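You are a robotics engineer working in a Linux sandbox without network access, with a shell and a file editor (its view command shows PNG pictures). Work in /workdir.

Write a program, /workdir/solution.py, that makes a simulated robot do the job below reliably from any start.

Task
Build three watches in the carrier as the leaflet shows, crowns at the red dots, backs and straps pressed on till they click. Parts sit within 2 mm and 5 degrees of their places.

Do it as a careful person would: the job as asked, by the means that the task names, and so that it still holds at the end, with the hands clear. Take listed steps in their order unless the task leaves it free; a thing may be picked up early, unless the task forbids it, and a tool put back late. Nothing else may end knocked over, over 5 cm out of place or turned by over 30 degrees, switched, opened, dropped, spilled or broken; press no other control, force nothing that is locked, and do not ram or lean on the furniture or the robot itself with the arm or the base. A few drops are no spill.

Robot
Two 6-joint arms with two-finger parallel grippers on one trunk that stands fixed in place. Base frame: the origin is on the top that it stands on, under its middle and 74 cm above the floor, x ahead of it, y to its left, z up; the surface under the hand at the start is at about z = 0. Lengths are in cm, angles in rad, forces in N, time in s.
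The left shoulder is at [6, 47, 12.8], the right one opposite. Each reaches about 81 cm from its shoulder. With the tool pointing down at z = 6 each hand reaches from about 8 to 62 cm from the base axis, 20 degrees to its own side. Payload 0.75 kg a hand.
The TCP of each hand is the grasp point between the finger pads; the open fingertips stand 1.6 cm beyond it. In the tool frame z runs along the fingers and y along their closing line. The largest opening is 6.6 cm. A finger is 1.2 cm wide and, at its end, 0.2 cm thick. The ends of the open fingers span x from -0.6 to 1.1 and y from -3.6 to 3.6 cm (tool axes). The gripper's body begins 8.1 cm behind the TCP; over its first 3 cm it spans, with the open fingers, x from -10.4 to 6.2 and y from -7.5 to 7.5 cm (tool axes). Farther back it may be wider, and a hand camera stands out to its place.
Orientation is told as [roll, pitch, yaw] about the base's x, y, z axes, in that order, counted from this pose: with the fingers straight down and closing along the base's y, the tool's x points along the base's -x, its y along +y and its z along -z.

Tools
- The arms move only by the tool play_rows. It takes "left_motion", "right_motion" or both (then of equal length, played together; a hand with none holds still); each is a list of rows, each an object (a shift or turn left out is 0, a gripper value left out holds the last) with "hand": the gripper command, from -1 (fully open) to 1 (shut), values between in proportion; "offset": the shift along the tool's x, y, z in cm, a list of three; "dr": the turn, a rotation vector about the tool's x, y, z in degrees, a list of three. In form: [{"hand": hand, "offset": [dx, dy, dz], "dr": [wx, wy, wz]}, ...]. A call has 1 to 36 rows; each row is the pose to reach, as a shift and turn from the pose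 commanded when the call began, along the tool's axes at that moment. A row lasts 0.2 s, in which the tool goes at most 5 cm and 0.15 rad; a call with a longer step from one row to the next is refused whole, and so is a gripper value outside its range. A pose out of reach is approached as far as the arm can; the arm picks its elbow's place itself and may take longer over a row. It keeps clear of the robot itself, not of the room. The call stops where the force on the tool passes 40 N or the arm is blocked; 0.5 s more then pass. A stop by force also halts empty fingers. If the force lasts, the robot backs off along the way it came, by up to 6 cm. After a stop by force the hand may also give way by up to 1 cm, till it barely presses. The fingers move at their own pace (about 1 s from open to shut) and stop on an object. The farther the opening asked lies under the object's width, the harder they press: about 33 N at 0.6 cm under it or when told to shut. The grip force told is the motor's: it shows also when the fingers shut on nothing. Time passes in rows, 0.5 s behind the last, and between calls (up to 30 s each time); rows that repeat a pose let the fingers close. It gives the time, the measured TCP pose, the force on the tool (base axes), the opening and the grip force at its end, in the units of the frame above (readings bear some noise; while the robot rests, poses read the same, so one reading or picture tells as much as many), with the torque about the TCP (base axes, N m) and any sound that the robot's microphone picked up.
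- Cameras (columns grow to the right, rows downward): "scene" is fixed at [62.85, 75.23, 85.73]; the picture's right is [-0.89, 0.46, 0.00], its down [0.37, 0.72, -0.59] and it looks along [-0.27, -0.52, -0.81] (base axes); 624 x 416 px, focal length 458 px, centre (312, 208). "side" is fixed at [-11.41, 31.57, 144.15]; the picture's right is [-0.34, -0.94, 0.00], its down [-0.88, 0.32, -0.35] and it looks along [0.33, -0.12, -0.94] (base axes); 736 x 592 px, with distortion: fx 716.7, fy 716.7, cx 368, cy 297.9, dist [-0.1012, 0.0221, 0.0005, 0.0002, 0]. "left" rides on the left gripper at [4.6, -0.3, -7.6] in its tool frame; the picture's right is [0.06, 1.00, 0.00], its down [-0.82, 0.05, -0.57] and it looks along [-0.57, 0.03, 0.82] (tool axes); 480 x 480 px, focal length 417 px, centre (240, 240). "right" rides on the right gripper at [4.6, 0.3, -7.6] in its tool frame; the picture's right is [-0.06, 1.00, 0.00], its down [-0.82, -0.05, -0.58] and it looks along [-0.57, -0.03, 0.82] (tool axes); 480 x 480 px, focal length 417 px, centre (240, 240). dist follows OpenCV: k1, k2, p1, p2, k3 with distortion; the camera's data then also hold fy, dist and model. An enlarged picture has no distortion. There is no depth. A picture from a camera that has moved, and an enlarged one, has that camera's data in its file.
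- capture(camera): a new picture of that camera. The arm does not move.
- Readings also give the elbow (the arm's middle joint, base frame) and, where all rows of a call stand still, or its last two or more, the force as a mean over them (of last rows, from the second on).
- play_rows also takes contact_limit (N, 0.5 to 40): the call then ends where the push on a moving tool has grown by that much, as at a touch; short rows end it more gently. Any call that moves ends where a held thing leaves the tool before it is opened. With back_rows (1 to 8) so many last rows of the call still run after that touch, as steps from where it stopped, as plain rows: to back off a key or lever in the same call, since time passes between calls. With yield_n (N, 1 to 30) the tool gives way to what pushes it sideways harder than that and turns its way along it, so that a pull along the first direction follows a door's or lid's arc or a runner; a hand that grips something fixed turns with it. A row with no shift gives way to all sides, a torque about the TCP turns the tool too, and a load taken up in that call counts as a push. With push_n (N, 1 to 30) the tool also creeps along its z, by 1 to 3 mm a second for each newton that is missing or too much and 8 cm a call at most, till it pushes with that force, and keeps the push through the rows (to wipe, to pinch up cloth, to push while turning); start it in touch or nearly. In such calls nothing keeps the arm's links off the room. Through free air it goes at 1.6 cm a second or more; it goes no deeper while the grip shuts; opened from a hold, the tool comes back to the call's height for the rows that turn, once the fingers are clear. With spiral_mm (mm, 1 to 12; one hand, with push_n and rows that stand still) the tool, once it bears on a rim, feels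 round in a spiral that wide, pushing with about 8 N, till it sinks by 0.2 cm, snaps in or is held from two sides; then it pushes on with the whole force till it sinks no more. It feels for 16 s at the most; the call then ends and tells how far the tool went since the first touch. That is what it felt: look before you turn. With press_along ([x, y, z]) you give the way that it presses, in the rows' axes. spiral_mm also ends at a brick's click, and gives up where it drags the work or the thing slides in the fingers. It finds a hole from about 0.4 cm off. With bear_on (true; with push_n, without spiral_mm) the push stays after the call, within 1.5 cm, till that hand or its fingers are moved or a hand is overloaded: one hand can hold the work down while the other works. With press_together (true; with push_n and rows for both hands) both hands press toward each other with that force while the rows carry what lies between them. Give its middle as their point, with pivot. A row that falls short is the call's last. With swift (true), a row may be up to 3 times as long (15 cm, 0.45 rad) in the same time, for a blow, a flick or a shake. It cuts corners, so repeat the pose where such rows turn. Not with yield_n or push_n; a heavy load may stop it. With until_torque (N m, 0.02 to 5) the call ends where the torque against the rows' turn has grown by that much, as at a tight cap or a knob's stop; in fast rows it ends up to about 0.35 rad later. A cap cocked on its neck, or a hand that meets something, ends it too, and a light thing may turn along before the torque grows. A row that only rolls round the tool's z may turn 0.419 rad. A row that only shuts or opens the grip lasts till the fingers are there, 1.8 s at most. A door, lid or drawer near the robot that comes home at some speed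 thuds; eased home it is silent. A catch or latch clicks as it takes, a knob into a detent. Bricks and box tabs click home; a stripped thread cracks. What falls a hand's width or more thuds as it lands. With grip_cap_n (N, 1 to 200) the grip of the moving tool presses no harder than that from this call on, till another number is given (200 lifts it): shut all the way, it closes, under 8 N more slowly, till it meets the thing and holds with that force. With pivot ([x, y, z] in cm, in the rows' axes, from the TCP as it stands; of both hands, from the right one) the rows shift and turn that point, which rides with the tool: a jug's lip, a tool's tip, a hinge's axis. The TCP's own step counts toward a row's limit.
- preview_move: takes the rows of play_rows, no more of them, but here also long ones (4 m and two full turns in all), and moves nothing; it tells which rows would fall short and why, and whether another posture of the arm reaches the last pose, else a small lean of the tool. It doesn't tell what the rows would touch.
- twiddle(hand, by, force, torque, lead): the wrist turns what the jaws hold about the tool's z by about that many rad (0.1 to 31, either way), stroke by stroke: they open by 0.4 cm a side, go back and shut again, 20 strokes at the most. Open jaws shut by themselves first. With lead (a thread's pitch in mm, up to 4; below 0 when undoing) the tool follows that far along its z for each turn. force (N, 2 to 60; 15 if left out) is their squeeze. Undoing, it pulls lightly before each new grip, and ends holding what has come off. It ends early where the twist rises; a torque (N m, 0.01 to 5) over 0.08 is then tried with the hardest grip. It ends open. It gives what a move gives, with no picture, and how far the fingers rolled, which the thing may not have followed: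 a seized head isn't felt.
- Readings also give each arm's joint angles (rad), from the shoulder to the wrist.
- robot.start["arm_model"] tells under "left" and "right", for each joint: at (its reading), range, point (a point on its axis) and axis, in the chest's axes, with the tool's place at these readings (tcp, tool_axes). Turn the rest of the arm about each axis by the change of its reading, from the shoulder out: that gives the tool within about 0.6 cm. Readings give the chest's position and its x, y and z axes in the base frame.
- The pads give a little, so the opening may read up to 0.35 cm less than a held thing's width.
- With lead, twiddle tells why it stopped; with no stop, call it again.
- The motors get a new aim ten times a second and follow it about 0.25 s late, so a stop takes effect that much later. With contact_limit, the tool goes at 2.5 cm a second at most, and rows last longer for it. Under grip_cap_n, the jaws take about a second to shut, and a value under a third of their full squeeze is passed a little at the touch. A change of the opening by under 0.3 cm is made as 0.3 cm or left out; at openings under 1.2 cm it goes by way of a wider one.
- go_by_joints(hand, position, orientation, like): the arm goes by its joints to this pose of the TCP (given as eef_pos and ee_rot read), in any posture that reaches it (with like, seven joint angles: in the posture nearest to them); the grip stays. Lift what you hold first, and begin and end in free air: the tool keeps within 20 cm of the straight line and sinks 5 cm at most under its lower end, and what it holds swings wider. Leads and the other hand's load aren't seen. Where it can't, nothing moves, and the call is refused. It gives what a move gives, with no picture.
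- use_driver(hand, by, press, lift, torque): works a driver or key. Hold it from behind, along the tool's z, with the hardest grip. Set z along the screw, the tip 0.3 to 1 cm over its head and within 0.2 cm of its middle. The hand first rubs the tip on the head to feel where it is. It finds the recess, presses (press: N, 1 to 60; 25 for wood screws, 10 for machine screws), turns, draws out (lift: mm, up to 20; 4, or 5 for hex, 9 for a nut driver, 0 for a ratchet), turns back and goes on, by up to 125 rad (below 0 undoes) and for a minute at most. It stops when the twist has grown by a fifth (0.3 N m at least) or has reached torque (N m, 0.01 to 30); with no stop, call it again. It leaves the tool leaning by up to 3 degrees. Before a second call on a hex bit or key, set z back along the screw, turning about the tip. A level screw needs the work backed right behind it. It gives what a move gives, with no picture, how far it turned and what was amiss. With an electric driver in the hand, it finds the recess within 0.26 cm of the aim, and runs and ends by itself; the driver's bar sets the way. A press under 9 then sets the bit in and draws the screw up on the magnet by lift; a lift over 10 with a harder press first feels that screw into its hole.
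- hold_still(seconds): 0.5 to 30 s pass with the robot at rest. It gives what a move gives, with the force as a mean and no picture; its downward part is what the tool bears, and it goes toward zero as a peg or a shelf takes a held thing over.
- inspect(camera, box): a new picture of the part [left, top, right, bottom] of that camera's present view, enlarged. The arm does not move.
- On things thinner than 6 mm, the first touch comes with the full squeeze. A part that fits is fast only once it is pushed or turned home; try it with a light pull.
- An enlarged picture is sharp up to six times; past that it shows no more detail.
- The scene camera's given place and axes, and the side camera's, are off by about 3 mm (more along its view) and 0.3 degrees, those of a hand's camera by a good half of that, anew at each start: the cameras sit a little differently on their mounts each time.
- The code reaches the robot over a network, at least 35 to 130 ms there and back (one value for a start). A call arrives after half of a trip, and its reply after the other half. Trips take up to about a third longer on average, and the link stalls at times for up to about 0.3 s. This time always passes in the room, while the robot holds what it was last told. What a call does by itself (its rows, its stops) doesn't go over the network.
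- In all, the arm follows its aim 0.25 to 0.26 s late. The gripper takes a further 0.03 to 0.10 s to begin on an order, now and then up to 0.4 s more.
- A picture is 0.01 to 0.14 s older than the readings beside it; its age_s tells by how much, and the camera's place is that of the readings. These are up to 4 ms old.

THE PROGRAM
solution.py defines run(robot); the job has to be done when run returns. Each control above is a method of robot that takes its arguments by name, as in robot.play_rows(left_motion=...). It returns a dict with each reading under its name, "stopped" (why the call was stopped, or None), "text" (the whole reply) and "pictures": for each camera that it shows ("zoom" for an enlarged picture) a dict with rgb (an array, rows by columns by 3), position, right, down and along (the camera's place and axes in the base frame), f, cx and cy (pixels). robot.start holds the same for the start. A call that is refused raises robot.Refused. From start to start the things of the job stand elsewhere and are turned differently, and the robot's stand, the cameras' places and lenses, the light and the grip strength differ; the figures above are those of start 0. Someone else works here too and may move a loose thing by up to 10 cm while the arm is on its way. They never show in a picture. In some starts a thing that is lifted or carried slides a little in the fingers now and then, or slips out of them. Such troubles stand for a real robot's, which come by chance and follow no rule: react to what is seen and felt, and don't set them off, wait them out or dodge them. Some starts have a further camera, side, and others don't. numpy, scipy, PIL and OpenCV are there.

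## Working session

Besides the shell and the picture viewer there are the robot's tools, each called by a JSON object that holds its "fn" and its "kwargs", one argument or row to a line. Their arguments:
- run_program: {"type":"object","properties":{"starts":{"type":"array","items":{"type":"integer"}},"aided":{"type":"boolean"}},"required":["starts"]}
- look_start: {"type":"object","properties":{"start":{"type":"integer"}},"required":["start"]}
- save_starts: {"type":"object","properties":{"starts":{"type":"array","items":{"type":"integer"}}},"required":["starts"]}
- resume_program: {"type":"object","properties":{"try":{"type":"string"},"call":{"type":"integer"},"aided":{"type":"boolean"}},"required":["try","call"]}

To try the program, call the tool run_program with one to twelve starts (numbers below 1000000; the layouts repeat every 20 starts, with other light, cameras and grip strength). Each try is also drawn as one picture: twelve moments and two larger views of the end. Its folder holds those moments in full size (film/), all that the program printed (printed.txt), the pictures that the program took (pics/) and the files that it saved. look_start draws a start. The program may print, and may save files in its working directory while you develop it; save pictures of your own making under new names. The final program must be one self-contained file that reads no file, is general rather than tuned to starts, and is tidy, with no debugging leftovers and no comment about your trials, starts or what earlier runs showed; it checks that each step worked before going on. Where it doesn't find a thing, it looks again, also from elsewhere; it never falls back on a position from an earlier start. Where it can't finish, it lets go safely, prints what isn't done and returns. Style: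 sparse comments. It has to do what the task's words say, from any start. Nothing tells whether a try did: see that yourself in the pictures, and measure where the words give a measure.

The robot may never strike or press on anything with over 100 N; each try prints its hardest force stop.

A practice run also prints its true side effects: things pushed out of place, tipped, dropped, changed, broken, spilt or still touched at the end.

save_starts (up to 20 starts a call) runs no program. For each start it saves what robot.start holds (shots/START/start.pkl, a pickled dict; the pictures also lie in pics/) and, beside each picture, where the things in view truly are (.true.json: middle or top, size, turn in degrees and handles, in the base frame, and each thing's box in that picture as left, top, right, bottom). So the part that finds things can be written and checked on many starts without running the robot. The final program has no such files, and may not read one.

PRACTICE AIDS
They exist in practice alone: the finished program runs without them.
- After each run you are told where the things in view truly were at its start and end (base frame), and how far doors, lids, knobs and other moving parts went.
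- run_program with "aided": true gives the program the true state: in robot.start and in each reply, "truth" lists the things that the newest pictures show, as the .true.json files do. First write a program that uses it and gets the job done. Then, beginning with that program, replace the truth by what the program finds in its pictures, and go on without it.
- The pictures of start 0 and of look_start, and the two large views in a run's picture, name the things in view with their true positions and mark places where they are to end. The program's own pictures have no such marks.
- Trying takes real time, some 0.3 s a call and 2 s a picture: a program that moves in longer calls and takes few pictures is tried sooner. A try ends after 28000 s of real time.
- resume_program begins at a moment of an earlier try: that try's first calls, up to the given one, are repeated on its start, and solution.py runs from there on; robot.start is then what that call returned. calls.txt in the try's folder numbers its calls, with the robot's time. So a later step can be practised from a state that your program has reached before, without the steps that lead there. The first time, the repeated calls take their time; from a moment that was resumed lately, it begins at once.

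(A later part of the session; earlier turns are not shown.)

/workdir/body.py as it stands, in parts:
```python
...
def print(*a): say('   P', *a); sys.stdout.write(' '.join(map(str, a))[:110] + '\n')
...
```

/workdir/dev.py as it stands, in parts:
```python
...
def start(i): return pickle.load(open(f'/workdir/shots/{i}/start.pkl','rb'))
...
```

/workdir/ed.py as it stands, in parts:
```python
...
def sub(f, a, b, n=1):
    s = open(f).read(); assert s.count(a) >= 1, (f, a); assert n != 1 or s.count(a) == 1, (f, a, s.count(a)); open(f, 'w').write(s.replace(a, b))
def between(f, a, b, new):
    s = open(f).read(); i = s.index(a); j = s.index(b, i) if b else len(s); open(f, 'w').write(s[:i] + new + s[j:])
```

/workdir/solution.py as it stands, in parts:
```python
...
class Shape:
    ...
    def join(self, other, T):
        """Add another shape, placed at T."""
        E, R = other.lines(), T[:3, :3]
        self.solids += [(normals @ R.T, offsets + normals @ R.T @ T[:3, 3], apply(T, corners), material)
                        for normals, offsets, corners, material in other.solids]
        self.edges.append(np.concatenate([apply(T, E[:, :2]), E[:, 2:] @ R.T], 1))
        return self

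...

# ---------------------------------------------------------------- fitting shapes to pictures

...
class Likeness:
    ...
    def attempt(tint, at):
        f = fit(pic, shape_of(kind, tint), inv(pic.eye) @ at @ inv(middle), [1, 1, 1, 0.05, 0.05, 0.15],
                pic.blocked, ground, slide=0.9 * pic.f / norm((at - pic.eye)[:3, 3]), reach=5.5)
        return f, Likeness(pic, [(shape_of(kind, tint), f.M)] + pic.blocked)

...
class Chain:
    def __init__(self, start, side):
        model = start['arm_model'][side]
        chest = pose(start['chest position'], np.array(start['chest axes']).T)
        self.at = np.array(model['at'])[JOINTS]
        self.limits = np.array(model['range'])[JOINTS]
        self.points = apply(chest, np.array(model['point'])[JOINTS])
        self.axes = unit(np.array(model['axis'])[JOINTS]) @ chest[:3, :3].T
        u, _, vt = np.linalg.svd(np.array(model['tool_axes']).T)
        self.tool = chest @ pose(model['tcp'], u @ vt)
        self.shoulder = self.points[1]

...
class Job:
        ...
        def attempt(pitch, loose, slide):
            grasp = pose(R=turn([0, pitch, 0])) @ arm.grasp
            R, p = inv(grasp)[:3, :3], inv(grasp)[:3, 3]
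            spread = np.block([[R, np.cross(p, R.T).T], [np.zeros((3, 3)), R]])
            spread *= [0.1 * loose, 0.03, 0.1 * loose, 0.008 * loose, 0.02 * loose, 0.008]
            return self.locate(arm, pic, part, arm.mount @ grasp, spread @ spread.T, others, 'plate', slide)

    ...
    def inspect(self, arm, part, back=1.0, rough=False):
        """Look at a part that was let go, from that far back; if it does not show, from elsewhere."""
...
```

View /workdir/runs/071_start163/film.png

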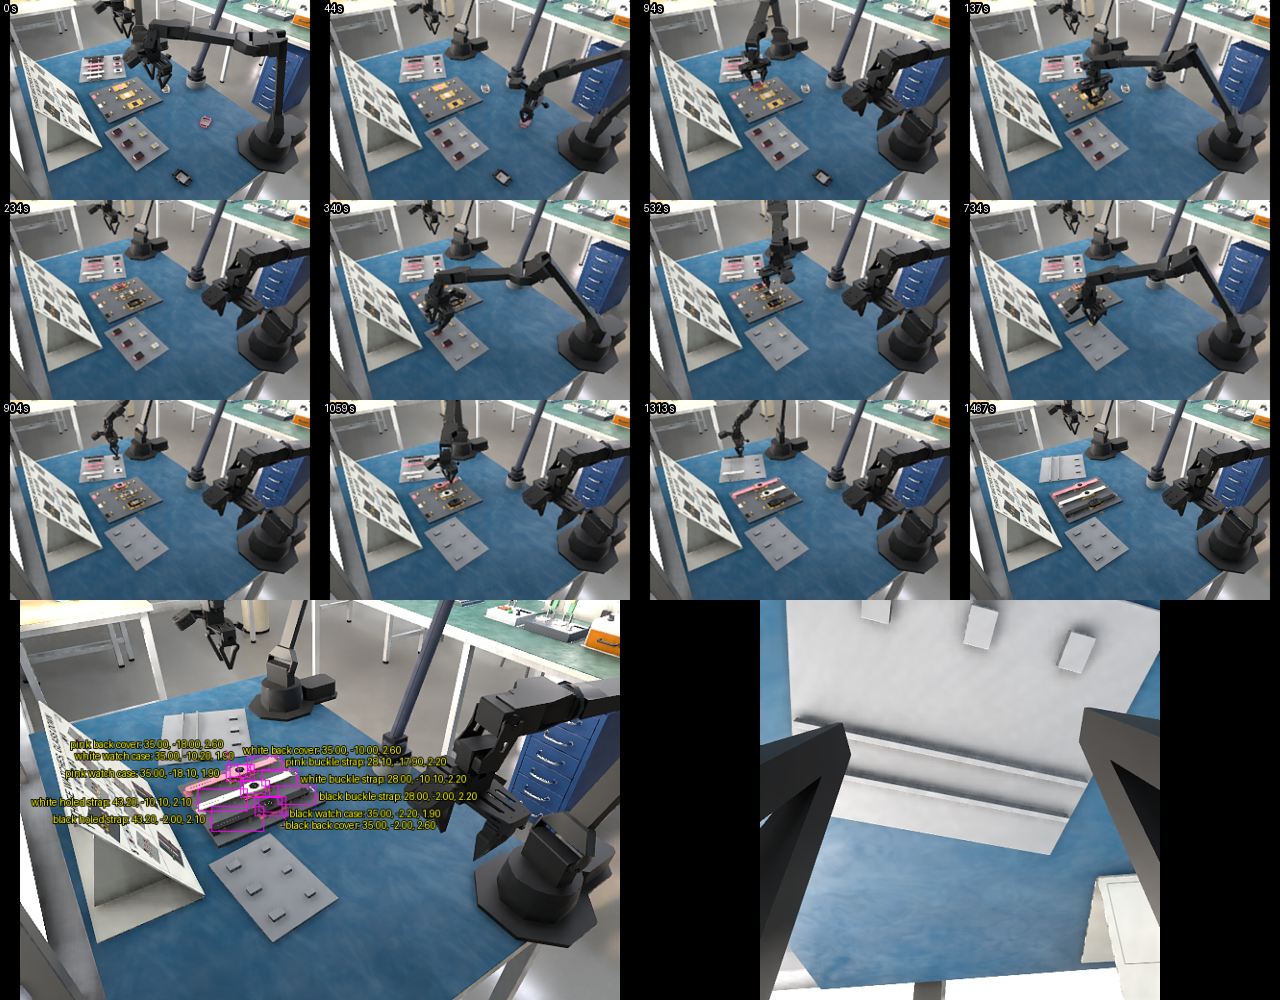

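```bash
cd /workdir && cat > probe_body.py <<'E'


def run(robot):
    seen = {}
    def note(r):
        t = r.get('truth') or []
        for x in (t['things'] if isinstance(t, dict) else t):
            if any(k in x['name'] for k in ('case', 'board', 'cell', 'back', 'strap')): seen[x['name'], tuple(x['centre'])] = x
        return r
    for cam in ('scene', 'side'):
        try: r = note(robot.capture(camera=cam))
        except Exception: continue
        t = r.get('truth') or []
        for x in [x for x in (t['things'] if isinstance(t, dict) else t) if 'back' in x['name']]:
            l, tp, rt, b = x['box']
            if len(seen) < 18:
                try: note(robot.inspect(camera=cam, box=[l - 12, tp - 12, rt + 12, b + 12]))
                except Exception as e: print(str(e)[:80])
    if len(seen) < 18:
        class R:
            def __init__(s):
                s.start = dict(robot.start); s.start.update(robot.hold_still(seconds=1.0))
                s.start['pictures'] = {c: robot.capture(camera=c)['pictures'][c] for c in ('left', 'right')}
                s.start['arm_model'] = robot.start['arm_model']
            def __getattr__(s, n): return lambda **k: note(getattr(robot, n)(**k))
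        job = Job(R())
        for x in [x for x in seen.values() if 'back' in x['name']]:
            for h, yaw in ((14.0, 0.0), (20.0, 1.2)):
                if len(seen) < 18: job.attempt(job.shoot, job.arms['right' if x['centre'][1] < 0 else 'left'], *x['centre'][:2], yaw, h)
    backs = sorted((x for x in seen.values() if 'back' in x['name']), key=lambda x: x['centre'][1])
    x0, y0 = 5 * round(backs[1]['centre'][0] / 5), 5 * round(backs[1]['centre'][1] / 5)
    print(len(seen), 'things')
    for lane in (-8, 0, 8):
        print(' | '.join('%s %.1f %.1f %.1f y%d t%d' % (x['name'].replace(' watch', '').replace('framed main ', '').replace('silver ', '').replace(' strap', '').replace(' cover', ''),
              x['centre'][0] - x0, x['centre'][1] - y0 - lane, x['centre'][2], x['yaw'], x['tilt']) for x in seen.values() if abs(x['centre'][1] - y0 - lane) < 4))
E
cat src/*.py probe_body.py > probe.py; cp probe.py solution.py; python -c "import solution"
```

```text
(no output)
```

{"fn": "resume_program", "kwargs": {
  "try": "071_start163",
  "call": 1000,
  "aided": true
}}

```text
start 163: the program crashed; ended at 1467 s after 1 calls; force stops 0; side effects: none; picture: runs/072_start163/film.png
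truly, at the start (base frame, cm): black watch case middle [40.0, 39.2, 0.5], turned 13.0 degrees; framed main board middle [48.2, 24.4, 1.5], turned -84.0 degrees; silver watch cell middle [40.6, 23.7, 1.5], turned -84.0 degrees; white watch case middle [15.8, -4.9, 0.5], turned 157.0 degrees; framed main board middle [48.9, 16.9, 1.5], turned -84.0 degrees; silver watch cell middle [41.3, 16.2, 1.5], turned -84.0 degrees; pink watch case middle [15.6, 24.0, 0.5], turned -62.0 degrees; framed main board middle [49.6, 9.5, 1.5], turned -84.0 degrees; silver watch cell middle [42.0, 8.7, 1.5], turned -84.0 degrees; black back cover middle [23.5, -46.9, 1.6], turned -112.0 degrees; black buckle strap middle [35.1, -50.9, 1.4], turned -112.0 degrees; black holed strap middle [34.6, -55.7, 1.3], turned -112.0 degrees; white back cover middle [29.0, -33.0, 1.6], turned -112.0 degrees; white buckle strap middle [41.8, -33.8, 1.4], turned -112.0 degrees; white holed strap middle [41.4, -38.5, 1.3], turned -112.0 degrees; pink back cover middle [26.2, -40.0, 1.6], turned -112.0 degrees
truly, at the end (base frame, cm): black watch case middle [35.0, -2.2, 1.9], turned -90.0 degrees; framed main board middle [35.0, -18.0, 1.9], turned -91.0 degrees; silver watch cell middle [34.7, -18.0, 2.1], turned -91.0 degrees; white watch case middle [35.0, -10.2, 1.9], turned -90.0 degrees; framed main board middle [35.0, -10.1, 1.9], turned -90.0 degrees; silver watch cell middle [34.7, -2.1, 2.0], turned -90.0 degrees; pink watch case middle [35.0, -18.1, 1.9], turned -91.0 degrees; framed main board middle [35.0, -2.1, 1.9], turned -90.0 degrees; silver watch cell middle [34.7, -10.1, 2.0], turned -92.0 degrees; black back cover middle [35.0, -2.0, 2.6], turned -90.0 degrees; black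 buckle strap middle [28.0, -2.0, 2.2], turned -90.0 degrees; black holed strap middle [43.2, -2.0, 2.1], turned -90.0 degrees; white back cover middle [35.0, -10.0, 2.6], turned -90.0 degrees; white buckle strap middle [28.0, -10.1, 2.2], turned -90.0 degrees; white holed strap middle [43.2, -10.1, 2.1], turned -90.0 degrees; pink back cover middle [35.0, -18.0, 2.6], turned -90.0 degrees
Traceback (most recent call last):
  File "solution.py", line 2279, in run
    l, tp, rt, b = x['box']
                   ~^^^^^^^
KeyError: 'box'
```

```bash
cd /workdir && cp final_v3.py solution.py
```

```text
(no output)
```

```bash
cd /workdir && python - <<'P'
from ed import sub
sub('probe_body.py', "l, tp, rt, b = x['box']", "c = r['pictures'][cam]; d = np.subtract(x['centre'], c['position']); l = rt = int(c['cx'] + c['f'] * (d @ c['right']) / (d @ c['along'])); tp = b = int(c['cy'] + c['f'] * (d @ c['down']) / (d @ c['along']))")
sub('probe_body.py', "[l - 12, tp - 12, rt + 12, b + 12]", "[l - 45, tp - 20, rt + 45, b + 20]")
P
cat ed.py; grep -c "c\['cx'\]" probe_body.py; cat src/*.py probe_body.py > probe.py; cp probe.py solution.py; python -c "import solution"
```

```text
import re
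def sub(f, a, b, n=1):
    s = open(f).read(); assert s.count(a) >= 1, (f, a); assert n != 1 or s.count(a) == 1, (f, a, s.count(a)); open(f, 'w').write(s.replace(a, b))
def between(f, a, b, new):
    s = open(f).read(); i = s.index(a); j = s.index(b, i) if b else len(s); open(f, 'w').write(s[:i] + new + s[j:])
1
```

{"fn": "resume_program", "kwargs": {
  "try": "071_start163",
  "call": 1000,
  "aided": true
}}

```text
start 163: the program ran to its end; ended at 1500 s after 26 calls; force stops 0; side effects: none; picture: runs/073_start163/film.png
truly, at the start (base frame, cm): black watch case middle [40.0, 39.2, 0.5], turned 13.0 degrees; framed main board middle [48.2, 24.4, 1.5], turned -84.0 degrees; silver watch cell middle [40.6, 23.7, 1.5], turned -84.0 degrees; white watch case middle [15.8, -4.9, 0.5], turned 157.0 degrees; framed main board middle [48.9, 16.9, 1.5], turned -84.0 degrees; silver watch cell middle [41.3, 16.2, 1.5], turned -84.0 degrees; pink watch case middle [15.6, 24.0, 0.5], turned -62.0 degrees; framed main board middle [49.6, 9.5, 1.5], turned -84.0 degrees; silver watch cell middle [42.0, 8.7, 1.5], turned -84.0 degrees; black back cover middle [23.5, -46.9, 1.6], turned -112.0 degrees; black buckle strap middle [35.1, -50.9, 1.4], turned -112.0 degrees; black holed strap middle [34.6, -55.7, 1.3], turned -112.0 degrees; white back cover middle [29.0, -33.0, 1.6], turned -112.0 degrees; white buckle strap middle [41.8, -33.8, 1.4], turned -112.0 degrees; white holed strap middle [41.4, -38.5, 1.3], turned -112.0 degrees; pink back cover middle [26.2, -40.0, 1.6], turned -112.0 degrees
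truly, at the end (base frame, cm): black watch case middle [35.0, -2.2, 1.9], turned -90.0 degrees; white watch case middle [35.0, -10.2, 1.9], turned -90.0 degrees; pink watch case middle [35.0, -18.1, 1.9], turned -91.0 degrees; black back cover middle [35.0, -2.0, 2.6], turned -90.0 degrees; black buckle strap middle [28.0, -2.0, 2.2], turned -90.0 degrees; black holed strap middle [43.2, -2.0, 2.1], turned -90.0 degrees; white back cover middle [35.0, -10.0, 2.6], turned -90.0 degrees; white buckle strap middle [28.0, -10.1, 2.2], turned -90.0 degrees; white holed strap middle [43.2, -10.1, 2.1], turned -90.0 degrees; pink back cover middle [35.0, -18.0, 2.6], turned -90.0 degrees; pink buckle strap middle [28.1, -17.9, 2.2], turned -91.0 degrees; pink holed strap middle [43.3, -18.0, 2.1], turned -90.0 degrees; strap rest middle [34.1, -43.1, 0.7], turned -112.0 degrees; leaflet middle [65.9, -8.4, 13.3], turned -92.0 degrees; board rest middle [45.1, 16.6, 0.7], turned -84.0 degrees
14 things
pink case 0.0 -0.1 1.9 y-91 t0 | pink back 0.0 0.0 2.6 y-90 t0 | pink buckle -6.9 0.1 2.2 y-91 t0 | pink holed 8.3 0.0 2.1 y-90 t0
white case 0.0 -0.2 1.9 y-90 t0 | white back 0.0 0.0 2.6 y-90 t0 | white buckle -7.0 -0.1 2.2 y-90 t0 | white holed 8.2 -0.1 2.1 y-90 t0
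black case 0.0 -0.2 1.9 y-90 t0 | black back 0.0 0.0 2.6 y-90 t0 | black buckle -7.0 0.0 2.2 y-90 t0 | black holed 8.2 0.0 2.1 y-90 t0
```

```bash
cd /workdir && cp final_v3.py solution.py
```

```text
(no output)
```

```bash
cd /workdir && python - <<'P'
from ed import between
import shutil
shutil.copy('probe_body.py','probe2.py')
between('probe2.py', "    if len(seen) < 18:\n        class R", "    backs = sorted", "")
s=open('probe2.py').read(); open('probe2.py','w').write('import numpy as np\n'+s)
P
cp probe2.py solution.py; python -c "import solution"
```

```text
(no output)
```

{"fn": "resume_program", "kwargs": {
  "try": "071_start166",
  "call": 1107,
  "aided": true
}}

```text
start 166: the program ran to its end; ended at 1606 s after 8 calls; force stops 1, the hardest at 40 N; side effects: none; picture: runs/074_start166/film.png
truly, at the start (base frame, cm): black watch case middle [21.8, 32.2, 0.5], turned 137.0 degrees; framed main board middle [48.6, 34.4, 1.5], turned -85.0 degrees; silver watch cell middle [41.0, 33.7, 1.5], turned -85.0 degrees; white watch case middle [26.5, 21.2, 0.5], turned 130.0 degrees; framed main board middle [49.2, 26.9, 1.5], turned -85.0 degrees; silver watch cell middle [41.6, 26.3, 1.5], turned -85.0 degrees; pink watch case middle [27.6, 40.2, 0.5], turned -86.0 degrees; framed main board middle [49.9, 19.4, 1.5], turned -85.0 degrees; silver watch cell middle [42.3, 18.8, 1.5], turned -85.0 degrees; black back cover middle [27.2, -41.3, 1.6], turned -74.0 degrees; black buckle strap middle [38.7, -37.3, 1.4], turned -74.0 degrees; black holed strap middle [41.3, -41.4, 1.3], turned -74.0 degrees; white back cover middle [23.0, -26.8, 1.6], turned -74.0 degrees; white buckle strap middle [33.7, -19.6, 1.4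], turned -74.0 degrees; white holed strap middle [36.3, -23.7, 1.3], turned -74.0 degrees; pink back cover middle [25.1, -34.1, 1.6], turned -74.0 degrees
truly, at the end (base frame, cm): black watch case middle [35.0, 7.9, 1.9], turned -90.0 degrees; silver watch cell middle [34.7, 0.0, 2.0], turned -90.0 degrees; white watch case middle [35.0, -0.2, 1.9], turned -90.0 degrees; framed main board middle [35.0, -0.1, 1.9], turned -90.0 degrees; silver watch cell middle [34.6, 8.0, 2.0], turned -90.0 degrees; pink watch case middle [35.0, -8.2, 1.9], turned -90.0 degrees; framed main board middle [35.0, 8.0, 1.9], turned -90.0 degrees; silver watch cell middle [34.6, -7.9, 2.0], turned -90.0 degrees; black back cover middle [35.0, 8.1, 2.6], turned -90.0 degrees; black buckle strap middle [28.1, 7.9, 2.2], turned -88.0 degrees; black holed strap middle [43.3, 8.0, 2.1], turned -90.0 degrees; white back cover middle [35.0, 0.0, 2.6], turned -90.0 degrees; white buckle strap middle [28.1, 0.0, 2.2], turned -90.0 degrees; white holed strap middle [43.3, 0.0, 2.1], turned -90.0 degrees; pink back cover middle [35.0, -8.0, 2.6], turned -90.0 degrees; pink buckle strap middle [28.0, -8.0, 2.2], turned -90.0 degrees
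17 things
board -0.1 0.0 1.9 y-90 t0 | pink case 0.0 -0.2 1.9 y-90 t0 | cell -0.4 0.1 2.0 y-90 t0 | pink back 0.0 0.0 2.6 y-90 t0 | pink buckle -7.0 0.0 2.2 y-90 t0
cell -0.3 0.0 2.0 y-90 t0 | white case 0.0 -0.2 1.9 y-90 t0 | board 0.0 -0.1 1.9 y-90 t0 | white back 0.0 0.0 2.6 y-90 t0 | white buckle -6.9 0.0 2.2 y-90 t0 | white holed 8.3 0.0 2.1 y-90 t0
black case 0.0 -0.1 1.9 y-90 t0 | cell -0.4 0.0 2.0 y-90 t0 | board 0.0 0.0 1.9 y-90 t0 | black back 0.0 0.1 2.6 y-90 t0 | black buckle -6.9 -0.1 2.2 y-88 t0 | black holed 8.3 0.0 2.1 y-90 t0
```

{"fn": "resume_program", "kwargs": {
  "try": "071_start170",
  "call": 916,
  "aided": true
}}

```text
start 170: the program ran to its end; ended at 1361 s after 8 calls; force stops 0; side effects: none; picture: runs/075_start170/film.png
truly, at the start (base frame, cm): black watch case middle [19.0, 26.4, 0.5], turned -119.0 degrees; framed main board middle [50.1, 35.3, 1.5], turned -89.0 degrees; silver watch cell middle [42.5, 35.2, 1.5], turned -89.0 degrees; white watch case middle [32.1, 22.0, 0.5], turned 77.0 degrees; framed main board middle [50.3, 27.8, 1.5], turned -89.0 degrees; silver watch cell middle [42.7, 27.7, 1.5], turned -89.0 degrees; pink watch case middle [30.8, 35.1, 0.5], turned -137.0 degrees; framed main board middle [50.4, 20.3, 1.5], turned -89.0 degrees; silver watch cell middle [42.8, 20.2, 1.5], turned -89.0 degrees; black back cover middle [26.2, -36.5, 1.6], turned -100.0 degrees; black buckle strap middle [38.4, -38.1, 1.4], turned -100.0 degrees; black holed strap middle [38.9, -42.8, 1.3], turned -100.0 degrees; white back cover middle [28.9, -21.7, 1.6], turned -100.0 degrees; white buckle strap middle [41.7, -20.0, 1.4], turned -100.0 degrees; white holed strap middle [42.2,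 -24.7, 1.3], turned -100.0 degrees; pink back cover middle [27.6, -29.1, 1.6], turned -100.0 degrees
truly, at the end (base frame, cm): black watch case middle [35.0, 7.9, 1.9], turned -90.0 degrees; framed main board middle [34.9, 0.0, 1.9], turned -90.0 degrees; silver watch cell middle [34.7, 8.1, 2.0], turned -91.0 degrees; white watch case middle [35.0, -0.2, 1.9], turned -90.0 degrees; framed main board middle [35.0, -8.0, 1.9], turned -91.0 degrees; silver watch cell middle [34.7, -8.0, 2.0], turned -91.0 degrees; pink watch case middle [35.0, -8.2, 1.9], turned -90.0 degrees; framed main board middle [35.0, 8.1, 1.9], turned -91.0 degrees; silver watch cell middle [34.5, -0.1, 2.0], turned -90.0 degrees; black back cover middle [35.0, 8.0, 2.6], turned -90.0 degrees; black buckle strap middle [28.0, 8.0, 2.2], turned -89.0 degrees; black holed strap middle [43.2, 8.0, 2.1], turned -91.0 degrees; white back cover middle [35.0, 0.0, 2.6], turned -90.0 degrees; white buckle strap middle [28.1, 0.0, 2.2], turned -90.0 degrees; white holed strap middle [43.3, 0.0, 2.1], turned -90.0 degrees; pink back cover middle [35.0, -8.0, 2.6], turned -90.0 degrees
16 things
board 0.0 0.0 1.9 y-91 t0 | cell -0.3 0.0 2.0 y-91 t0 | pink case 0.0 -0.2 1.9 y-90 t0 | pink back 0.0 0.0 2.6 y-90 t0
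board -0.1 0.0 1.9 y-90 t0 | white case 0.0 -0.2 1.9 y-90 t0 | cell -0.5 -0.1 2.0 y-90 t0 | white back 0.0 0.0 2.6 y-90 t0 | white buckle -6.9 0.0 2.2 y-90 t0 | white holed 8.3 0.0 2.1 y-90 t0
black case 0.0 -0.1 1.9 y-90 t0 | cell -0.3 0.1 2.0 y-91 t0 | board 0.0 0.1 1.9 y-91 t0 | black back 0.0 0.0 2.6 y-90 t0 | black buckle -7.0 0.0 2.2 y-89 t0 | black holed 8.2 0.0 2.1 y-91 t0
```

{"fn": "resume_program", "kwargs": {
  "try": "071_start165",
  "call": 825,
  "aided": true
}}

```text
start 165: the program ran to its end; ended at 1257 s after 8 calls; force stops 0; side effects: none; picture: runs/076_start165/film.png
truly, at the start (base frame, cm): black watch case middle [30.9, 50.4, 0.5], turned 108.0 degrees; framed main board middle [41.9, 35.4, 1.5], turned -82.0 degrees; silver watch cell middle [34.4, 34.3, 1.5], turned -82.0 degrees; white watch case middle [26.1, 21.3, 0.5], turned 179.0 degrees; framed main board middle [42.9, 27.9, 1.5], turned -82.0 degrees; silver watch cell middle [35.4, 26.9, 1.5], turned -82.0 degrees; pink watch case middle [21.3, 33.3, 0.5], turned -114.0 degrees; framed main board middle [44.0, 20.5, 1.5], turned -82.0 degrees; silver watch cell middle [36.4, 19.5, 1.5], turned -82.0 degrees; black back cover middle [23.1, -43.4, 1.6], turned -78.0 degrees; black buckle strap middle [35.0, -40.3, 1.4], turned -78.0 degrees; black holed strap middle [37.2, -44.5, 1.3], turned -78.0 degrees; white back cover middle [20.0, -28.7, 1.6], turned -78.0 degrees; white buckle strap middle [31.2, -22.3, 1.4], turned -78.0 degrees; white holed strap middle [33.4, -26.5, 1.3], turned -78.0 degrees; pink back cover middle [21.6, -36.1, 1.6], turned -78.0 degrees
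truly, at the end (base frame, cm): black watch case middle [29.9, 7.8, 1.9], turned -90.0 degrees; framed main board middle [30.0, -8.0, 1.9], turned -90.0 degrees; silver watch cell middle [29.7, -8.0, 2.0], turned -90.0 degrees; white watch case middle [30.0, -0.2, 1.9], turned -90.0 degrees; framed main board middle [29.9, 8.0, 1.9], turned -90.0 degrees; silver watch cell middle [29.6, 8.0, 2.0], turned -91.0 degrees; pink watch case middle [30.0, -8.1, 1.9], turned -90.0 degrees; framed main board middle [30.0, 0.0, 1.9], turned -90.0 degrees; silver watch cell middle [29.6, 0.0, 2.0], turned -90.0 degrees; black back cover middle [29.9, 8.0, 2.6], turned -90.0 degrees; black buckle strap middle [23.0, 8.0, 2.2], turned -90.0 degrees; black holed strap middle [38.2, 7.9, 2.1], turned -90.0 degrees; white back cover middle [30.0, 0.0, 2.6], turned -91.0 degrees; white buckle strap middle [23.0, 0.0, 2.2], turned -90.0 degrees; white holed strap middle [38.3, -0.1, 2.1], turned -90.0 degrees; pink back cover middle [30.0, -8.0, 2.6], turned -90.0 degrees
16 things
board 0.0 0.0 1.9 y-90 t0 | cell -0.3 0.0 2.0 y-90 t0 | pink case 0.0 -0.1 1.9 y-90 t0 | pink back 0.0 0.0 2.6 y-90 t0
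white case 0.0 -0.2 1.9 y-90 t0 | board 0.0 0.0 1.9 y-90 t0 | cell -0.4 0.0 2.0 y-90 t0 | white back 0.0 0.0 2.6 y-91 t0 | white buckle -7.0 0.0 2.2 y-90 t0 | white holed 8.3 -0.1 2.1 y-90 t0
black case -0.1 -0.2 1.9 y-90 t0 | board -0.1 0.0 1.9 y-90 t0 | cell -0.4 0.0 2.0 y-91 t0 | black back -0.1 0.0 2.6 y-90 t0 | black buckle -7.0 0.0 2.2 y-90 t0 | black holed 8.2 -0.1 2.1 y-90 t0
```

```bash
cd /workdir && cp final_v3.py solution.py
```

```text
(no output)
```

```bash
cd /workdir; cmp solution.py final_v3.py && echo "was final_v3"; python - <<'P'
from ed import sub
sub('probe_body.py', "for x in [x for x in seen.values() if 'back' in x['name']]:\n            for h", "for x in [x for x in seen.values() if 'pink back' in x['name']][:1]:\n            for h")
sub('probe_body.py', "for lane in (-8, 0, 8):", "for lane in (-8,):")
P
cat src/*.py probe_body.py > probe.py; cp probe.py solution.py; python -c "import solution"
```

```text
was final_v3
```

{"fn": "resume_program", "kwargs": {
  "try": "071_start165",
  "call": 825,
  "aided": true
}}

```text
start 165: the program ran to its end; ended at 1271 s after 18 calls; force stops 0; side effects: none; picture: runs/077_start165/film.png
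truly, at the start (base frame, cm): black watch case middle [30.9, 50.4, 0.5], turned 108.0 degrees; framed main board middle [41.9, 35.4, 1.5], turned -82.0 degrees; silver watch cell middle [34.4, 34.3, 1.5], turned -82.0 degrees; white watch case middle [26.1, 21.3, 0.5], turned 179.0 degrees; framed main board middle [42.9, 27.9, 1.5], turned -82.0 degrees; silver watch cell middle [35.4, 26.9, 1.5], turned -82.0 degrees; pink watch case middle [21.3, 33.3, 0.5], turned -114.0 degrees; framed main board middle [44.0, 20.5, 1.5], turned -82.0 degrees; silver watch cell middle [36.4, 19.5, 1.5], turned -82.0 degrees; black back cover middle [23.1, -43.4, 1.6], turned -78.0 degrees; black buckle strap middle [35.0, -40.3, 1.4], turned -78.0 degrees; black holed strap middle [37.2, -44.5, 1.3], turned -78.0 degrees; white back cover middle [20.0, -28.7, 1.6], turned -78.0 degrees; white buckle strap middle [31.2, -22.3, 1.4], turned -78.0 degrees; white holed strap middle [33.4, -26.5, 1.3], turned -78.0 degrees; pink back cover middle [21.6, -36.1, 1.6], turned -78.0 degrees
truly, at the end (base frame, cm): black watch case middle [29.9, 7.8, 1.9], turned -90.0 degrees; white watch case middle [30.0, -0.2, 1.9], turned -90.0 degrees; pink watch case middle [30.0, -8.1, 1.9], turned -90.0 degrees; black back cover middle [29.9, 8.0, 2.6], turned -90.0 degrees; black buckle strap middle [23.0, 8.0, 2.2], turned -90.0 degrees; black holed strap middle [38.2, 7.9, 2.1], turned -90.0 degrees; white back cover middle [30.0, 0.0, 2.6], turned -91.0 degrees; white buckle strap middle [23.0, 0.0, 2.2], turned -90.0 degrees; white holed strap middle [38.3, -0.1, 2.1], turned -90.0 degrees; pink back cover middle [30.0, -8.0, 2.6], turned -90.0 degrees; pink buckle strap middle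 [23.0, -7.9, 2.2], turned -91.0 degrees; pink holed strap middle [38.2, -7.9, 2.1], turned -89.0 degrees; board rest middle [39.2, 27.4, 0.7], turned -82.0 degrees; strap rest middle [29.9, -34.3, 0.7], turned -78.0 degrees; leaflet middle [62.3, -7.9, 13.3], turned -90.0 degrees
14 things
pink case 0.0 -0.1 1.9 y-90 t0 | pink back 0.0 0.0 2.6 y-90 t0 | pink buckle -7.0 0.1 2.2 y-91 t0 | pink holed 8.2 0.1 2.1 y-89 t0
```

{"fn": "resume_program", "kwargs": {
  "try": "071_start170",
  "call": 916,
  "aided": true
}}

```text
start 170: the program ran to its end; ended at 1375 s after 18 calls; force stops 0; side effects: none; picture: runs/078_start170/film.png
truly, at the start (base frame, cm): black watch case middle [19.0, 26.4, 0.5], turned -119.0 degrees; framed main board middle [50.1, 35.3, 1.5], turned -89.0 degrees; silver watch cell middle [42.5, 35.2, 1.5], turned -89.0 degrees; white watch case middle [32.1, 22.0, 0.5], turned 77.0 degrees; framed main board middle [50.3, 27.8, 1.5], turned -89.0 degrees; silver watch cell middle [42.7, 27.7, 1.5], turned -89.0 degrees; pink watch case middle [30.8, 35.1, 0.5], turned -137.0 degrees; framed main board middle [50.4, 20.3, 1.5], turned -89.0 degrees; silver watch cell middle [42.8, 20.2, 1.5], turned -89.0 degrees; black back cover middle [26.2, -36.5, 1.6], turned -100.0 degrees; black buckle strap middle [38.4, -38.1, 1.4], turned -100.0 degrees; black holed strap middle [38.9, -42.8, 1.3], turned -100.0 degrees; white back cover middle [28.9, -21.7, 1.6], turned -100.0 degrees; white buckle strap middle [41.7, -20.0, 1.4], turned -100.0 degrees; white holed strap middle [42.2, -24.7, 1.3], turned -100.0 degrees; pink back cover middle [27.6, -29.1, 1.6], turned -100.0 degrees
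truly, at the end (base frame, cm): black watch case middle [35.0, 7.9, 1.9], turned -90.0 degrees; white watch case middle [35.0, -0.2, 1.9], turned -90.0 degrees; pink watch case middle [35.0, -8.2, 1.9], turned -90.0 degrees; black back cover middle [35.0, 8.0, 2.6], turned -90.0 degrees; black buckle strap middle [28.0, 8.0, 2.2], turned -89.0 degrees; black holed strap middle [43.2, 8.0, 2.1], turned -91.0 degrees; white back cover middle [35.0, 0.0, 2.6], turned -90.0 degrees; white buckle strap middle [28.1, 0.0, 2.2], turned -90.0 degrees; white holed strap middle [43.3, 0.0, 2.1], turned -90.0 degrees; pink back cover middle [35.0, -8.0, 2.6], turned -90.0 degrees; pink buckle strap middle [28.1, -7.9, 2.2], turned -91.0 degrees; pink holed strap middle [43.3, -8.1, 2.1], turned -91.0 degrees; strap rest middle [35.9, -30.6, 0.7], turned -100.0 degrees; board rest middle [46.5, 27.7, 0.7], turned -89.0 degrees; leaflet middle [64.2, -6.8, 13.3], turned -90.0 degrees
14 things
pink case 0.0 -0.2 1.9 y-90 t0 | pink back 0.0 0.0 2.6 y-90 t0 | pink buckle -6.9 0.1 2.2 y-91 t0 | pink holed 8.3 -0.1 2.1 y-91 t0
```

{"fn": "resume_program", "kwargs": {
  "try": "071_start166",
  "call": 1107,
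  "aided": true
}}

```text
start 166: the program ran to its end; ended at 1619 s after 18 calls; force stops 0; side effects: none; picture: runs/079_start166/film.png
truly, at the start (base frame, cm): black watch case middle [21.8, 32.2, 0.5], turned 137.0 degrees; framed main board middle [48.6, 34.4, 1.5], turned -85.0 degrees; silver watch cell middle [41.0, 33.7, 1.5], turned -85.0 degrees; white watch case middle [26.5, 21.2, 0.5], turned 130.0 degrees; framed main board middle [49.2, 26.9, 1.5], turned -85.0 degrees; silver watch cell middle [41.6, 26.3, 1.5], turned -85.0 degrees; pink watch case middle [27.6, 40.2, 0.5], turned -86.0 degrees; framed main board middle [49.9, 19.4, 1.5], turned -85.0 degrees; silver watch cell middle [42.3, 18.8, 1.5], turned -85.0 degrees; black back cover middle [27.2, -41.3, 1.6], turned -74.0 degrees; black buckle strap middle [38.7, -37.3, 1.4], turned -74.0 degrees; black holed strap middle [41.3, -41.4, 1.3], turned -74.0 degrees; white back cover middle [23.0, -26.8, 1.6], turned -74.0 degrees; white buckle strap middle [33.7, -19.6, 1.4], turned -74.0 degrees; white holed strap middle [36.3, -23.7, 1.3], turned -74.0 degrees; pink back cover middle [25.1, -34.1, 1.6], turned -74.0 degrees
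truly, at the end (base frame, cm): black watch case middle [35.0, 7.9, 1.9], turned -90.0 degrees; white watch case middle [35.0, -0.2, 1.9], turned -90.0 degrees; pink watch case middle [35.0, -8.2, 1.9], turned -90.0 degrees; black back cover middle [35.0, 8.1, 2.6], turned -90.0 degrees; black buckle strap middle [28.1, 7.9, 2.2], turned -88.0 degrees; black holed strap middle [43.3, 8.0, 2.1], turned -90.0 degrees; white back cover middle [35.0, 0.0, 2.6], turned -90.0 degrees; white buckle strap middle [28.1, 0.0, 2.2], turned -90.0 degrees; white holed strap middle [43.3, 0.0, 2.1], turned -90.0 degrees; pink back cover middle [35.0, -8.0, 2.6], turned -90.0 degrees; pink buckle strap middle [28.0, -8.0, 2.2], turned -90.0 degrees; pink holed strap middle [43.2, -7.9, 2.1], turned -89.0 degrees; strap rest middle [33.3, -31.7, 0.7], turned -74.0 degrees; board rest middle [45.4, 26.6, 0.7], turned -85.0 degrees; leaflet middle [66.9, 1.5, 13.3], turned -88.0 degrees
14 things
pink case 0.0 -0.2 1.9 y-90 t0 | pink back 0.0 0.0 2.6 y-90 t0 | pink buckle -7.0 0.0 2.2 y-90 t0 | pink holed 8.2 0.1 2.1 y-89 t0
```

```bash
cd /workdir && cp final_v3.py solution.py
```

```text
(no output)
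```

```bash
cd /workdir && cp probe.py solution.py
```

```text
(no output)
```

{"fn": "resume_program", "kwargs": {
  "try": "071_start164",
  "call": 900,
  "aided": true
}}

```text
start 164: the program ran to its end; ended at 1353 s after 5 calls; force stops 0; side effects: none; picture: runs/080_start164/film.png
truly, at the start (base frame, cm): black watch case middle [26.4, 26.9, 0.5], turned -66.0 degrees; framed main board middle [46.1, 36.2, 1.5], turned -81.0 degrees; silver watch cell middle [38.6, 35.0, 1.5], turned -81.0 degrees; white watch case middle [27.5, 18.2, 0.5], turned 87.0 degrees; framed main board middle [47.2, 28.8, 1.5], turned -81.0 degrees; silver watch cell middle [39.7, 27.6, 1.5], turned -81.0 degrees; pink watch case middle [21.3, 35.8, 0.5], turned 59.0 degrees; framed main board middle [48.4, 21.4, 1.5], turned -81.0 degrees; silver watch cell middle [40.8, 20.2, 1.5], turned -81.0 degrees; black back cover middle [28.9, -37.4, 1.6], turned -99.0 degrees; black buckle strap middle [41.0, -38.7, 1.4], turned -99.0 degrees; black holed strap middle [41.7, -43.5, 1.3], turned -99.0 degrees; white back cover middle [31.2, -22.6, 1.6], turned -99.0 degrees; white buckle strap middle [43.9, -20.6, 1.4], turned -99.0 degrees; white holed strap middle [44.5, -25.3, 1.3], turned -99.0 degrees; pink back cover middle [30.0, -30.0, 1.6], turned -99.0 degrees
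truly, at the end (base frame, cm): black watch case middle [34.9, 7.9, 1.9], turned -90.0 degrees; white watch case middle [35.0, -0.1, 1.9], turned -90.0 degrees; silver watch cell middle [34.7, 0.0, 2.0], turned -91.0 degrees; pink watch case middle [35.0, -8.2, 1.9], turned -90.0 degrees; framed main board middle [35.0, 0.0, 1.9], turned -90.0 degrees; silver watch cell middle [34.6, 8.0, 2.0], turned -92.0 degrees; black back cover middle [34.9, 8.1, 2.6], turned -90.0 degrees; black buckle strap middle [28.0, 8.0, 2.2], turned -90.0 degrees; black holed strap middle [43.2, 8.1, 2.1], turned -90.0 degrees; white back cover middle [35.0, 0.0, 2.6], turned -90.0 degrees; white buckle strap middle [28.0, -0.1, 2.2], turned -89.0 degrees; white holed strap middle [43.3, 0.0, 2.1], turned -90.0 degrees; pink back cover middle [35.0, -8.0, 2.6], turned -90.0 degrees; pink buckle strap middle [28.0, -8.1, 2.2], turned -89.0 degrees; pink holed strap middle [43.2, -8.1, 2.1], turned -90.0 degrees; strap rest middle [38.4, -31.3, 0.7], turned -99.0 degrees
19 things
cell -0.4 0.0 2.0 y-91 t0 | board 0.0 0.0 1.9 y-90 t0 | pink case 0.0 -0.2 1.9 y-90 t0 | pink back 0.0 0.0 2.6 y-90 t0 | pink buckle -7.0 -0.1 2.2 y-89 t0 | pink holed 8.2 -0.1 2.1 y-90 t0
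```

{"fn": "resume_program", "kwargs": {
  "try": "071_start167",
  "call": 1063,
  "aided": true
}}

```text
start 167: the program ran to its end; ended at 1463 s after 16 calls; force stops 0; side effects: none; picture: runs/081_start167/film.png
truly, at the start (base frame, cm): black watch case middle [9.7, 30.1, 0.5], turned -82.0 degrees; framed main board middle [39.6, 51.5, 1.5], turned -90.0 degrees; silver watch cell middle [32.0, 51.6, 1.5], turned -90.0 degrees; white watch case middle [19.9, 38.5, 0.5], turned -42.0 degrees; framed main board middle [39.5, 44.0, 1.5], turned -90.0 degrees; silver watch cell middle [31.9, 44.1, 1.5], turned -90.0 degrees; pink watch case middle [56.1, 32.2, 0.5], turned -54.0 degrees; framed main board middle [39.5, 36.5, 1.5], turned -90.0 degrees; silver watch cell middle [31.9, 36.6, 1.5], turned -90.0 degrees; black back cover middle [21.3, -27.1, 1.6], turned -95.0 degrees; black buckle strap middle [33.5, -27.6, 1.4], turned -95.0 degrees; black holed strap middle [34.4, -32.3, 1.3], turned -95.0 degrees; white back cover middle [22.6, -12.2, 1.6], turned -95.0 degrees; white buckle strap middle [35.2, -9.3, 1.4], turned -95.0 degrees; white holed strap middle [36.1, -14.0, 1.3], turned -95.0 degrees; pink back cover middle [22.0, -19.7, 1.6], turned -95.0 degrees
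truly, at the end (base frame, cm): black watch case middle [25.0, 17.9, 1.9], turned -90.0 degrees; white watch case middle [25.0, 9.9, 1.9], turned -90.0 degrees; pink watch case middle [25.0, 1.8, 1.9], turned -90.0 degrees; black back cover middle [25.0, 18.0, 2.6], turned -90.0 degrees; black buckle strap middle [18.1, 18.1, 2.2], turned -91.0 degrees; black holed strap middle [33.3, 18.1, 2.1], turned -90.0 degrees; white back cover middle [25.0, 10.0, 2.6], turned -91.0 degrees; white buckle strap middle [18.0, 10.0, 2.2], turned -90.0 degrees; white holed strap middle [33.3, 10.1, 2.1], turned -89.0 degrees; pink back cover middle [25.0, 2.0, 2.6], turned -91.0 degrees; pink buckle strap middle [18.1, 1.9, 2.2], turned -89.0 degrees; pink holed strap middle [33.3, 1.9, 2.1], turned -90.0 degrees; strap rest middle [30.4, -20.4, 0.7], turned -95.0 degrees; leaflet middle [56.5, 4.7, 13.3], turned -91.0 degrees
20 things
cell -0.3 -0.1 2.0 y-91 t0 | pink case 0.0 -0.2 1.9 y-90 t0 | board 0.0 -0.1 1.9 y-90 t0 | pink back 0.0 0.0 2.6 y-91 t0 | pink buckle -6.9 -0.1 2.2 y-89 t0 | pink holed 8.3 -0.1 2.1 y-90 t0
```

{"fn": "resume_program", "kwargs": {
  "try": "071_start168",
  "call": 936,
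  "aided": true
}}

```text
start 168: the program ran to its end; ended at 1414 s after 16 calls; force stops 0; side effects: none; picture: runs/082_start168/film.png
truly, at the start (base frame, cm): black watch case middle [30.4, 37.9, 0.5], turned 144.0 degrees; framed main board middle [50.1, 28.8, 1.5], turned -89.0 degrees; silver watch cell middle [42.5, 28.7, 1.5], turned -89.0 degrees; white watch case middle [24.6, 19.2, 0.5], turned 163.0 degrees; framed main board middle [50.2, 21.3, 1.5], turned -89.0 degrees; silver watch cell middle [42.6, 21.2, 1.5], turned -89.0 degrees; pink watch case middle [48.8, 44.1, 0.5], turned 96.0 degrees; framed main board middle [50.3, 13.8, 1.5], turned -89.0 degrees; silver watch cell middle [42.7, 13.7, 1.5], turned -89.0 degrees; black back cover middle [32.6, -48.3, 1.6], turned -66.0 degrees; black buckle strap middle [43.5, -42.7, 1.4], turned -66.0 degrees; black holed strap middle [46.6, -46.3, 1.3], turned -66.0 degrees; white back cover middle [26.4, -34.6, 1.6], turned -66.0 degrees; white buckle strap middle [35.9, -25.9, 1.4], turned -66.0 degrees; white holed strap middle [39.0, -29.6, 1.3], turned -66.0 degrees; pink back cover middle [29.5, -41.4, 1.6], turned -66.0 degrees
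truly, at the end (base frame, cm): black watch case middle [35.0, 2.9, 1.9], turned -90.0 degrees; white watch case middle [35.0, -5.2, 1.9], turned -90.0 degrees; pink watch case middle [35.0, -13.2, 1.9], turned -90.0 degrees; black back cover middle [35.0, 3.0, 2.6], turned -90.0 degrees; black buckle strap middle [28.0, 3.0, 2.2], turned -90.0 degrees; black holed strap middle [43.2, 3.0, 2.1], turned -90.0 degrees; white back cover middle [35.0, -5.0, 2.6], turned -90.0 degrees; white buckle strap middle [28.0, -5.0, 2.2], turned -90.0 degrees; white holed strap middle [43.3, -5.1, 2.1], turned -90.0 degrees; pink back cover middle [35.0, -13.1, 2.6], turned -90.0 degrees; pink buckle strap middle [28.0, -13.0, 2.2], turned -90.0 degrees; pink holed strap middle [43.2, -13.1, 2.1], turned -90.0 degrees; strap rest middle [37.2, -37.9, 0.7], turned -66.0 degrees; leaflet middle [66.6, -5.0, 13.3], turned -90.0 degrees; board rest middle [46.4, 21.3, 0.7], turned -89.0 degrees
20 things
board 0.0 0.0 1.9 y-89 t0 | cell -0.4 0.0 2.1 y-89 t1 | pink case 0.0 -0.2 1.9 y-90 t0 | pink back 0.0 -0.1 2.6 y-90 t0 | pink buckle -7.0 0.0 2.2 y-90 t0 | pink holed 8.2 -0.1 2.1 y-90 t0
```

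{"fn": "resume_program", "kwargs": {
  "try": "071_start171",
  "call": 844,
  "aided": true
}}

```text
start 171: the program ran to its end; ended at 1237 s after 16 calls; force stops 0; side effects: none; picture: runs/083_start171/film.png
truly, at the start (base frame, cm): black watch case middle [7.8, 21.6, 0.5], turned -19.0 degrees; framed main board middle [38.5, 36.3, 1.5], turned -92.0 degrees; silver watch cell middle [30.9, 36.6, 1.5], turned -92.0 degrees; white watch case middle [17.4, 19.7, 0.5], turned -46.0 degrees; framed main board middle [38.2, 28.8, 1.5], turned -92.0 degrees; silver watch cell middle [30.6, 29.1, 1.5], turned -92.0 degrees; pink watch case middle [35.4, 47.9, 0.5], turned 146.0 degrees; framed main board middle [37.9, 21.3, 1.5], turned -92.0 degrees; silver watch cell middle [30.4, 21.6, 1.5], turned -92.0 degrees; black back cover middle [21.6, -40.8, 1.6], turned -74.0 degrees; black buckle strap middle [33.2, -36.9, 1.4], turned -74.0 degrees; black holed strap middle [35.7, -40.9, 1.3], turned -74.0 degrees; white back cover middle [17.5, -26.3, 1.6], turned -74.0 degrees; white buckle strap middle [28.1, -19.2, 1.4], turned -74.0 degrees; white holed strap middle [30.7, -23.2, 1.3], turned -74.0 degrees; pink back cover middle [19.5, -33.6, 1.6], turned -74.0 degrees
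truly, at the end (base frame, cm): black watch case middle [25.0, 7.9, 1.9], turned -91.0 degrees; white watch case middle [25.0, -0.2, 1.9], turned -90.0 degrees; pink watch case middle [25.0, -8.2, 1.9], turned -90.0 degrees; black back cover middle [25.0, 8.0, 2.6], turned -91.0 degrees; black buckle strap middle [18.1, 8.1, 2.2], turned -90.0 degrees; black holed strap middle [33.3, 7.9, 2.1], turned -91.0 degrees; white back cover middle [25.0, 0.0, 2.6], turned -90.0 degrees; white buckle strap middle [18.0, 0.0, 2.2], turned -90.0 degrees; white holed strap middle [33.2, 0.0, 2.1], turned -89.0 degrees; pink back cover middle [25.0, -8.0, 2.6], turned -90.0 degrees; pink buckle strap middle [18.0, -8.1, 2.2], turned -90.0 degrees; pink holed strap middle [33.2, -8.0, 2.1], turned -89.0 degrees; board rest middle [34.4, 29.0, 0.7], turned -92.0 degrees; strap rest middle [27.7, -31.2, 0.7], turned -74.0 degrees; leaflet middle [56.5, 2.3, 13.3], turned -93.0 degrees
20 things
board 0.0 0.0 1.9 y-90 t0 | pink case 0.0 -0.2 1.9 y-90 t0 | cell -0.4 0.0 2.0 y-91 t0 | pink back 0.0 0.0 2.6 y-90 t0 | pink buckle -7.0 -0.1 2.2 y-90 t0 | pink holed 8.2 0.0 2.1 y-89 t0
```

{"fn": "resume_program", "kwargs": {
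  "try": "071_start172",
  "call": 993,
  "aided": true
}}

```text
start 172: the program ran to its end; ended at 1458 s after 16 calls; force stops 0; side effects: none; picture: runs/084_start172/film.png
truly, at the start (base frame, cm): black watch case middle [34.6, 49.1, 0.5], turned 101.0 degrees; framed main board middle [44.7, 38.9, 1.5], turned -91.0 degrees; silver watch cell middle [37.1, 38.9, 1.5], turned -91.0 degrees; white watch case middle [17.0, 28.4, 0.5], turned -38.0 degrees; framed main board middle [44.6, 31.4, 1.5], turned -91.0 degrees; silver watch cell middle [37.0, 31.4, 1.5], turned -91.0 degrees; pink watch case middle [24.3, 37.0, 0.5], turned -90.0 degrees; framed main board middle [44.6, 23.9, 1.5], turned -91.0 degrees; silver watch cell middle [37.0, 23.9, 1.5], turned -91.0 degrees; black back cover middle [24.5, -35.9, 1.6], turned -91.0 degrees; black buckle strap middle [36.8, -35.6, 1.4], turned -91.0 degrees; black holed strap middle [38.0, -40.2, 1.3], turned -91.0 degrees; white back cover middle [24.9, -20.9, 1.6], turned -91.0 degrees; white buckle strap middle [37.2, -17.2, 1.4], turned -91.0 degrees; white holed strap middle [38.5, -21.8, 1.3], turned -91.0 degrees; pink back cover middle [24.7, -28.4, 1.6], turned -91.0 degrees
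truly, at the end (base frame, cm): black watch case middle [30.0, 12.9, 1.9], turned -90.0 degrees; white watch case middle [29.9, 4.9, 1.9], turned -90.0 degrees; pink watch case middle [30.0, -3.2, 1.9], turned -90.0 degrees; black back cover middle [30.0, 13.1, 2.6], turned -89.0 degrees; black buckle strap middle [23.0, 13.0, 2.2], turned -90.0 degrees; black holed strap middle [38.2, 13.1, 2.1], turned -90.0 degrees; white back cover middle [29.9, 5.1, 2.6], turned -90.0 degrees; white buckle strap middle [23.0, 4.9, 2.2], turned -88.0 degrees; white holed strap middle [38.2, 4.9, 2.1], turned -91.0 degrees; pink back cover middle [30.0, -3.0, 2.6], turned -90.0 degrees; pink buckle strap middle [23.0, -3.2, 2.2], turned -88.0 degrees; pink holed strap middle [38.2, -3.0, 2.1], turned -90.0 degrees; board rest middle [40.8, 31.4, 0.7], turned -91.0 degrees; strap rest middle [33.2, -28.6, 0.7], turned -91.0 degrees; leaflet middle [61.0, 6.1, 13.3], turned -89.0 degrees
20 things
pink case 0.0 -0.2 1.9 y-90 t0 | board 0.0 -0.1 1.9 y-90 t0 | cell -0.4 0.0 2.0 y-91 t0 | pink back 0.0 0.0 2.6 y-90 t0 | pink buckle -7.0 -0.2 2.2 y-88 t0 | pink holed 8.2 0.0 2.1 y-90 t0
```

{"fn": "resume_program", "kwargs": {
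  "try": "071_start173",
  "call": 934,
  "aided": true
}}

```text
start 173: the program ran to its end; ended at 1389 s after 16 calls; force stops 0; side effects: none; picture: runs/085_start173/film.png
truly, at the start (base frame, cm): black watch case middle [36.2, 40.3, 0.5], turned 70.0 degrees; framed main board middle [47.9, 24.3, 1.5], turned -97.0 degrees; silver watch cell middle [40.4, 25.2, 1.5], turned -97.0 degrees; white watch case middle [13.7, -2.9, 0.5], turned -13.0 degrees; framed main board middle [47.0, 16.9, 1.5], turned -97.0 degrees; silver watch cell middle [39.4, 17.8, 1.5], turned -97.0 degrees; pink watch case middle [21.6, 31.4, 0.5], turned 132.0 degrees; framed main board middle [46.1, 9.4, 1.5], turned -97.0 degrees; silver watch cell middle [38.5, 10.4, 1.5], turned -97.0 degrees; black back cover middle [25.5, -49.1, 1.6], turned -108.0 degrees; black buckle strap middle [37.3, -52.2, 1.4], turned -108.0 degrees; black holed strap middle [37.2, -57.0, 1.3], turned -108.0 degrees; white back cover middle [30.1, -34.8, 1.6], turned -108.0 degrees; white buckle strap middle [43.0, -34.7, 1.4], turned -108.0 degrees; white holed strap middle [42.8, -39.5, 1.3], turned -108.0 degrees; pink back cover middle [27.8, -41.9, 1.6], turned -108.0 degrees
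truly, at the end (base frame, cm): black watch case middle [35.0, -2.2, 1.9], turned -90.0 degrees; white watch case middle [35.0, -10.2, 1.9], turned -90.0 degrees; pink watch case middle [35.0, -18.1, 1.9], turned -90.0 degrees; black back cover middle [35.0, -2.0, 2.6], turned -89.0 degrees; black buckle strap middle [28.0, -2.0, 2.2], turned -91.0 degrees; black holed strap middle [43.3, -2.0, 2.1], turned -90.0 degrees; white back cover middle [35.0, -10.0, 2.6], turned -90.0 degrees; white buckle strap middle [28.0, -10.0, 2.2], turned -90.0 degrees; white holed strap middle [43.3, -10.0, 2.1], turned -90.0 degrees; pink back cover middle [35.0, -18.0, 2.6], turned -90.0 degrees; pink buckle strap middle [28.0, -18.1, 2.2], turned -89.0 degrees; pink holed strap middle [43.3, -17.9, 2.1], turned -89.0 degrees; strap rest middle [35.9, -44.5, 0.7], turned -108.0 degrees; leaflet middle [65.1, -17.7, 13.3], turned -87.0 degrees; board rest middle [43.2, 17.3, 0.7], turned -97.0 degrees
20 things
board 0.0 0.0 1.9 y-90 t0 | cell -0.3 0.0 2.0 y-90 t1 | pink case 0.0 -0.1 1.9 y-90 t0 | pink back 0.0 0.0 2.6 y-90 t0 | pink buckle -7.0 -0.1 2.2 y-89 t0 | pink holed 8.3 0.1 2.1 y-89 t0
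```

```bash
cd /workdir && cp final_v3.py solution.py
```

```text
(no output)
```

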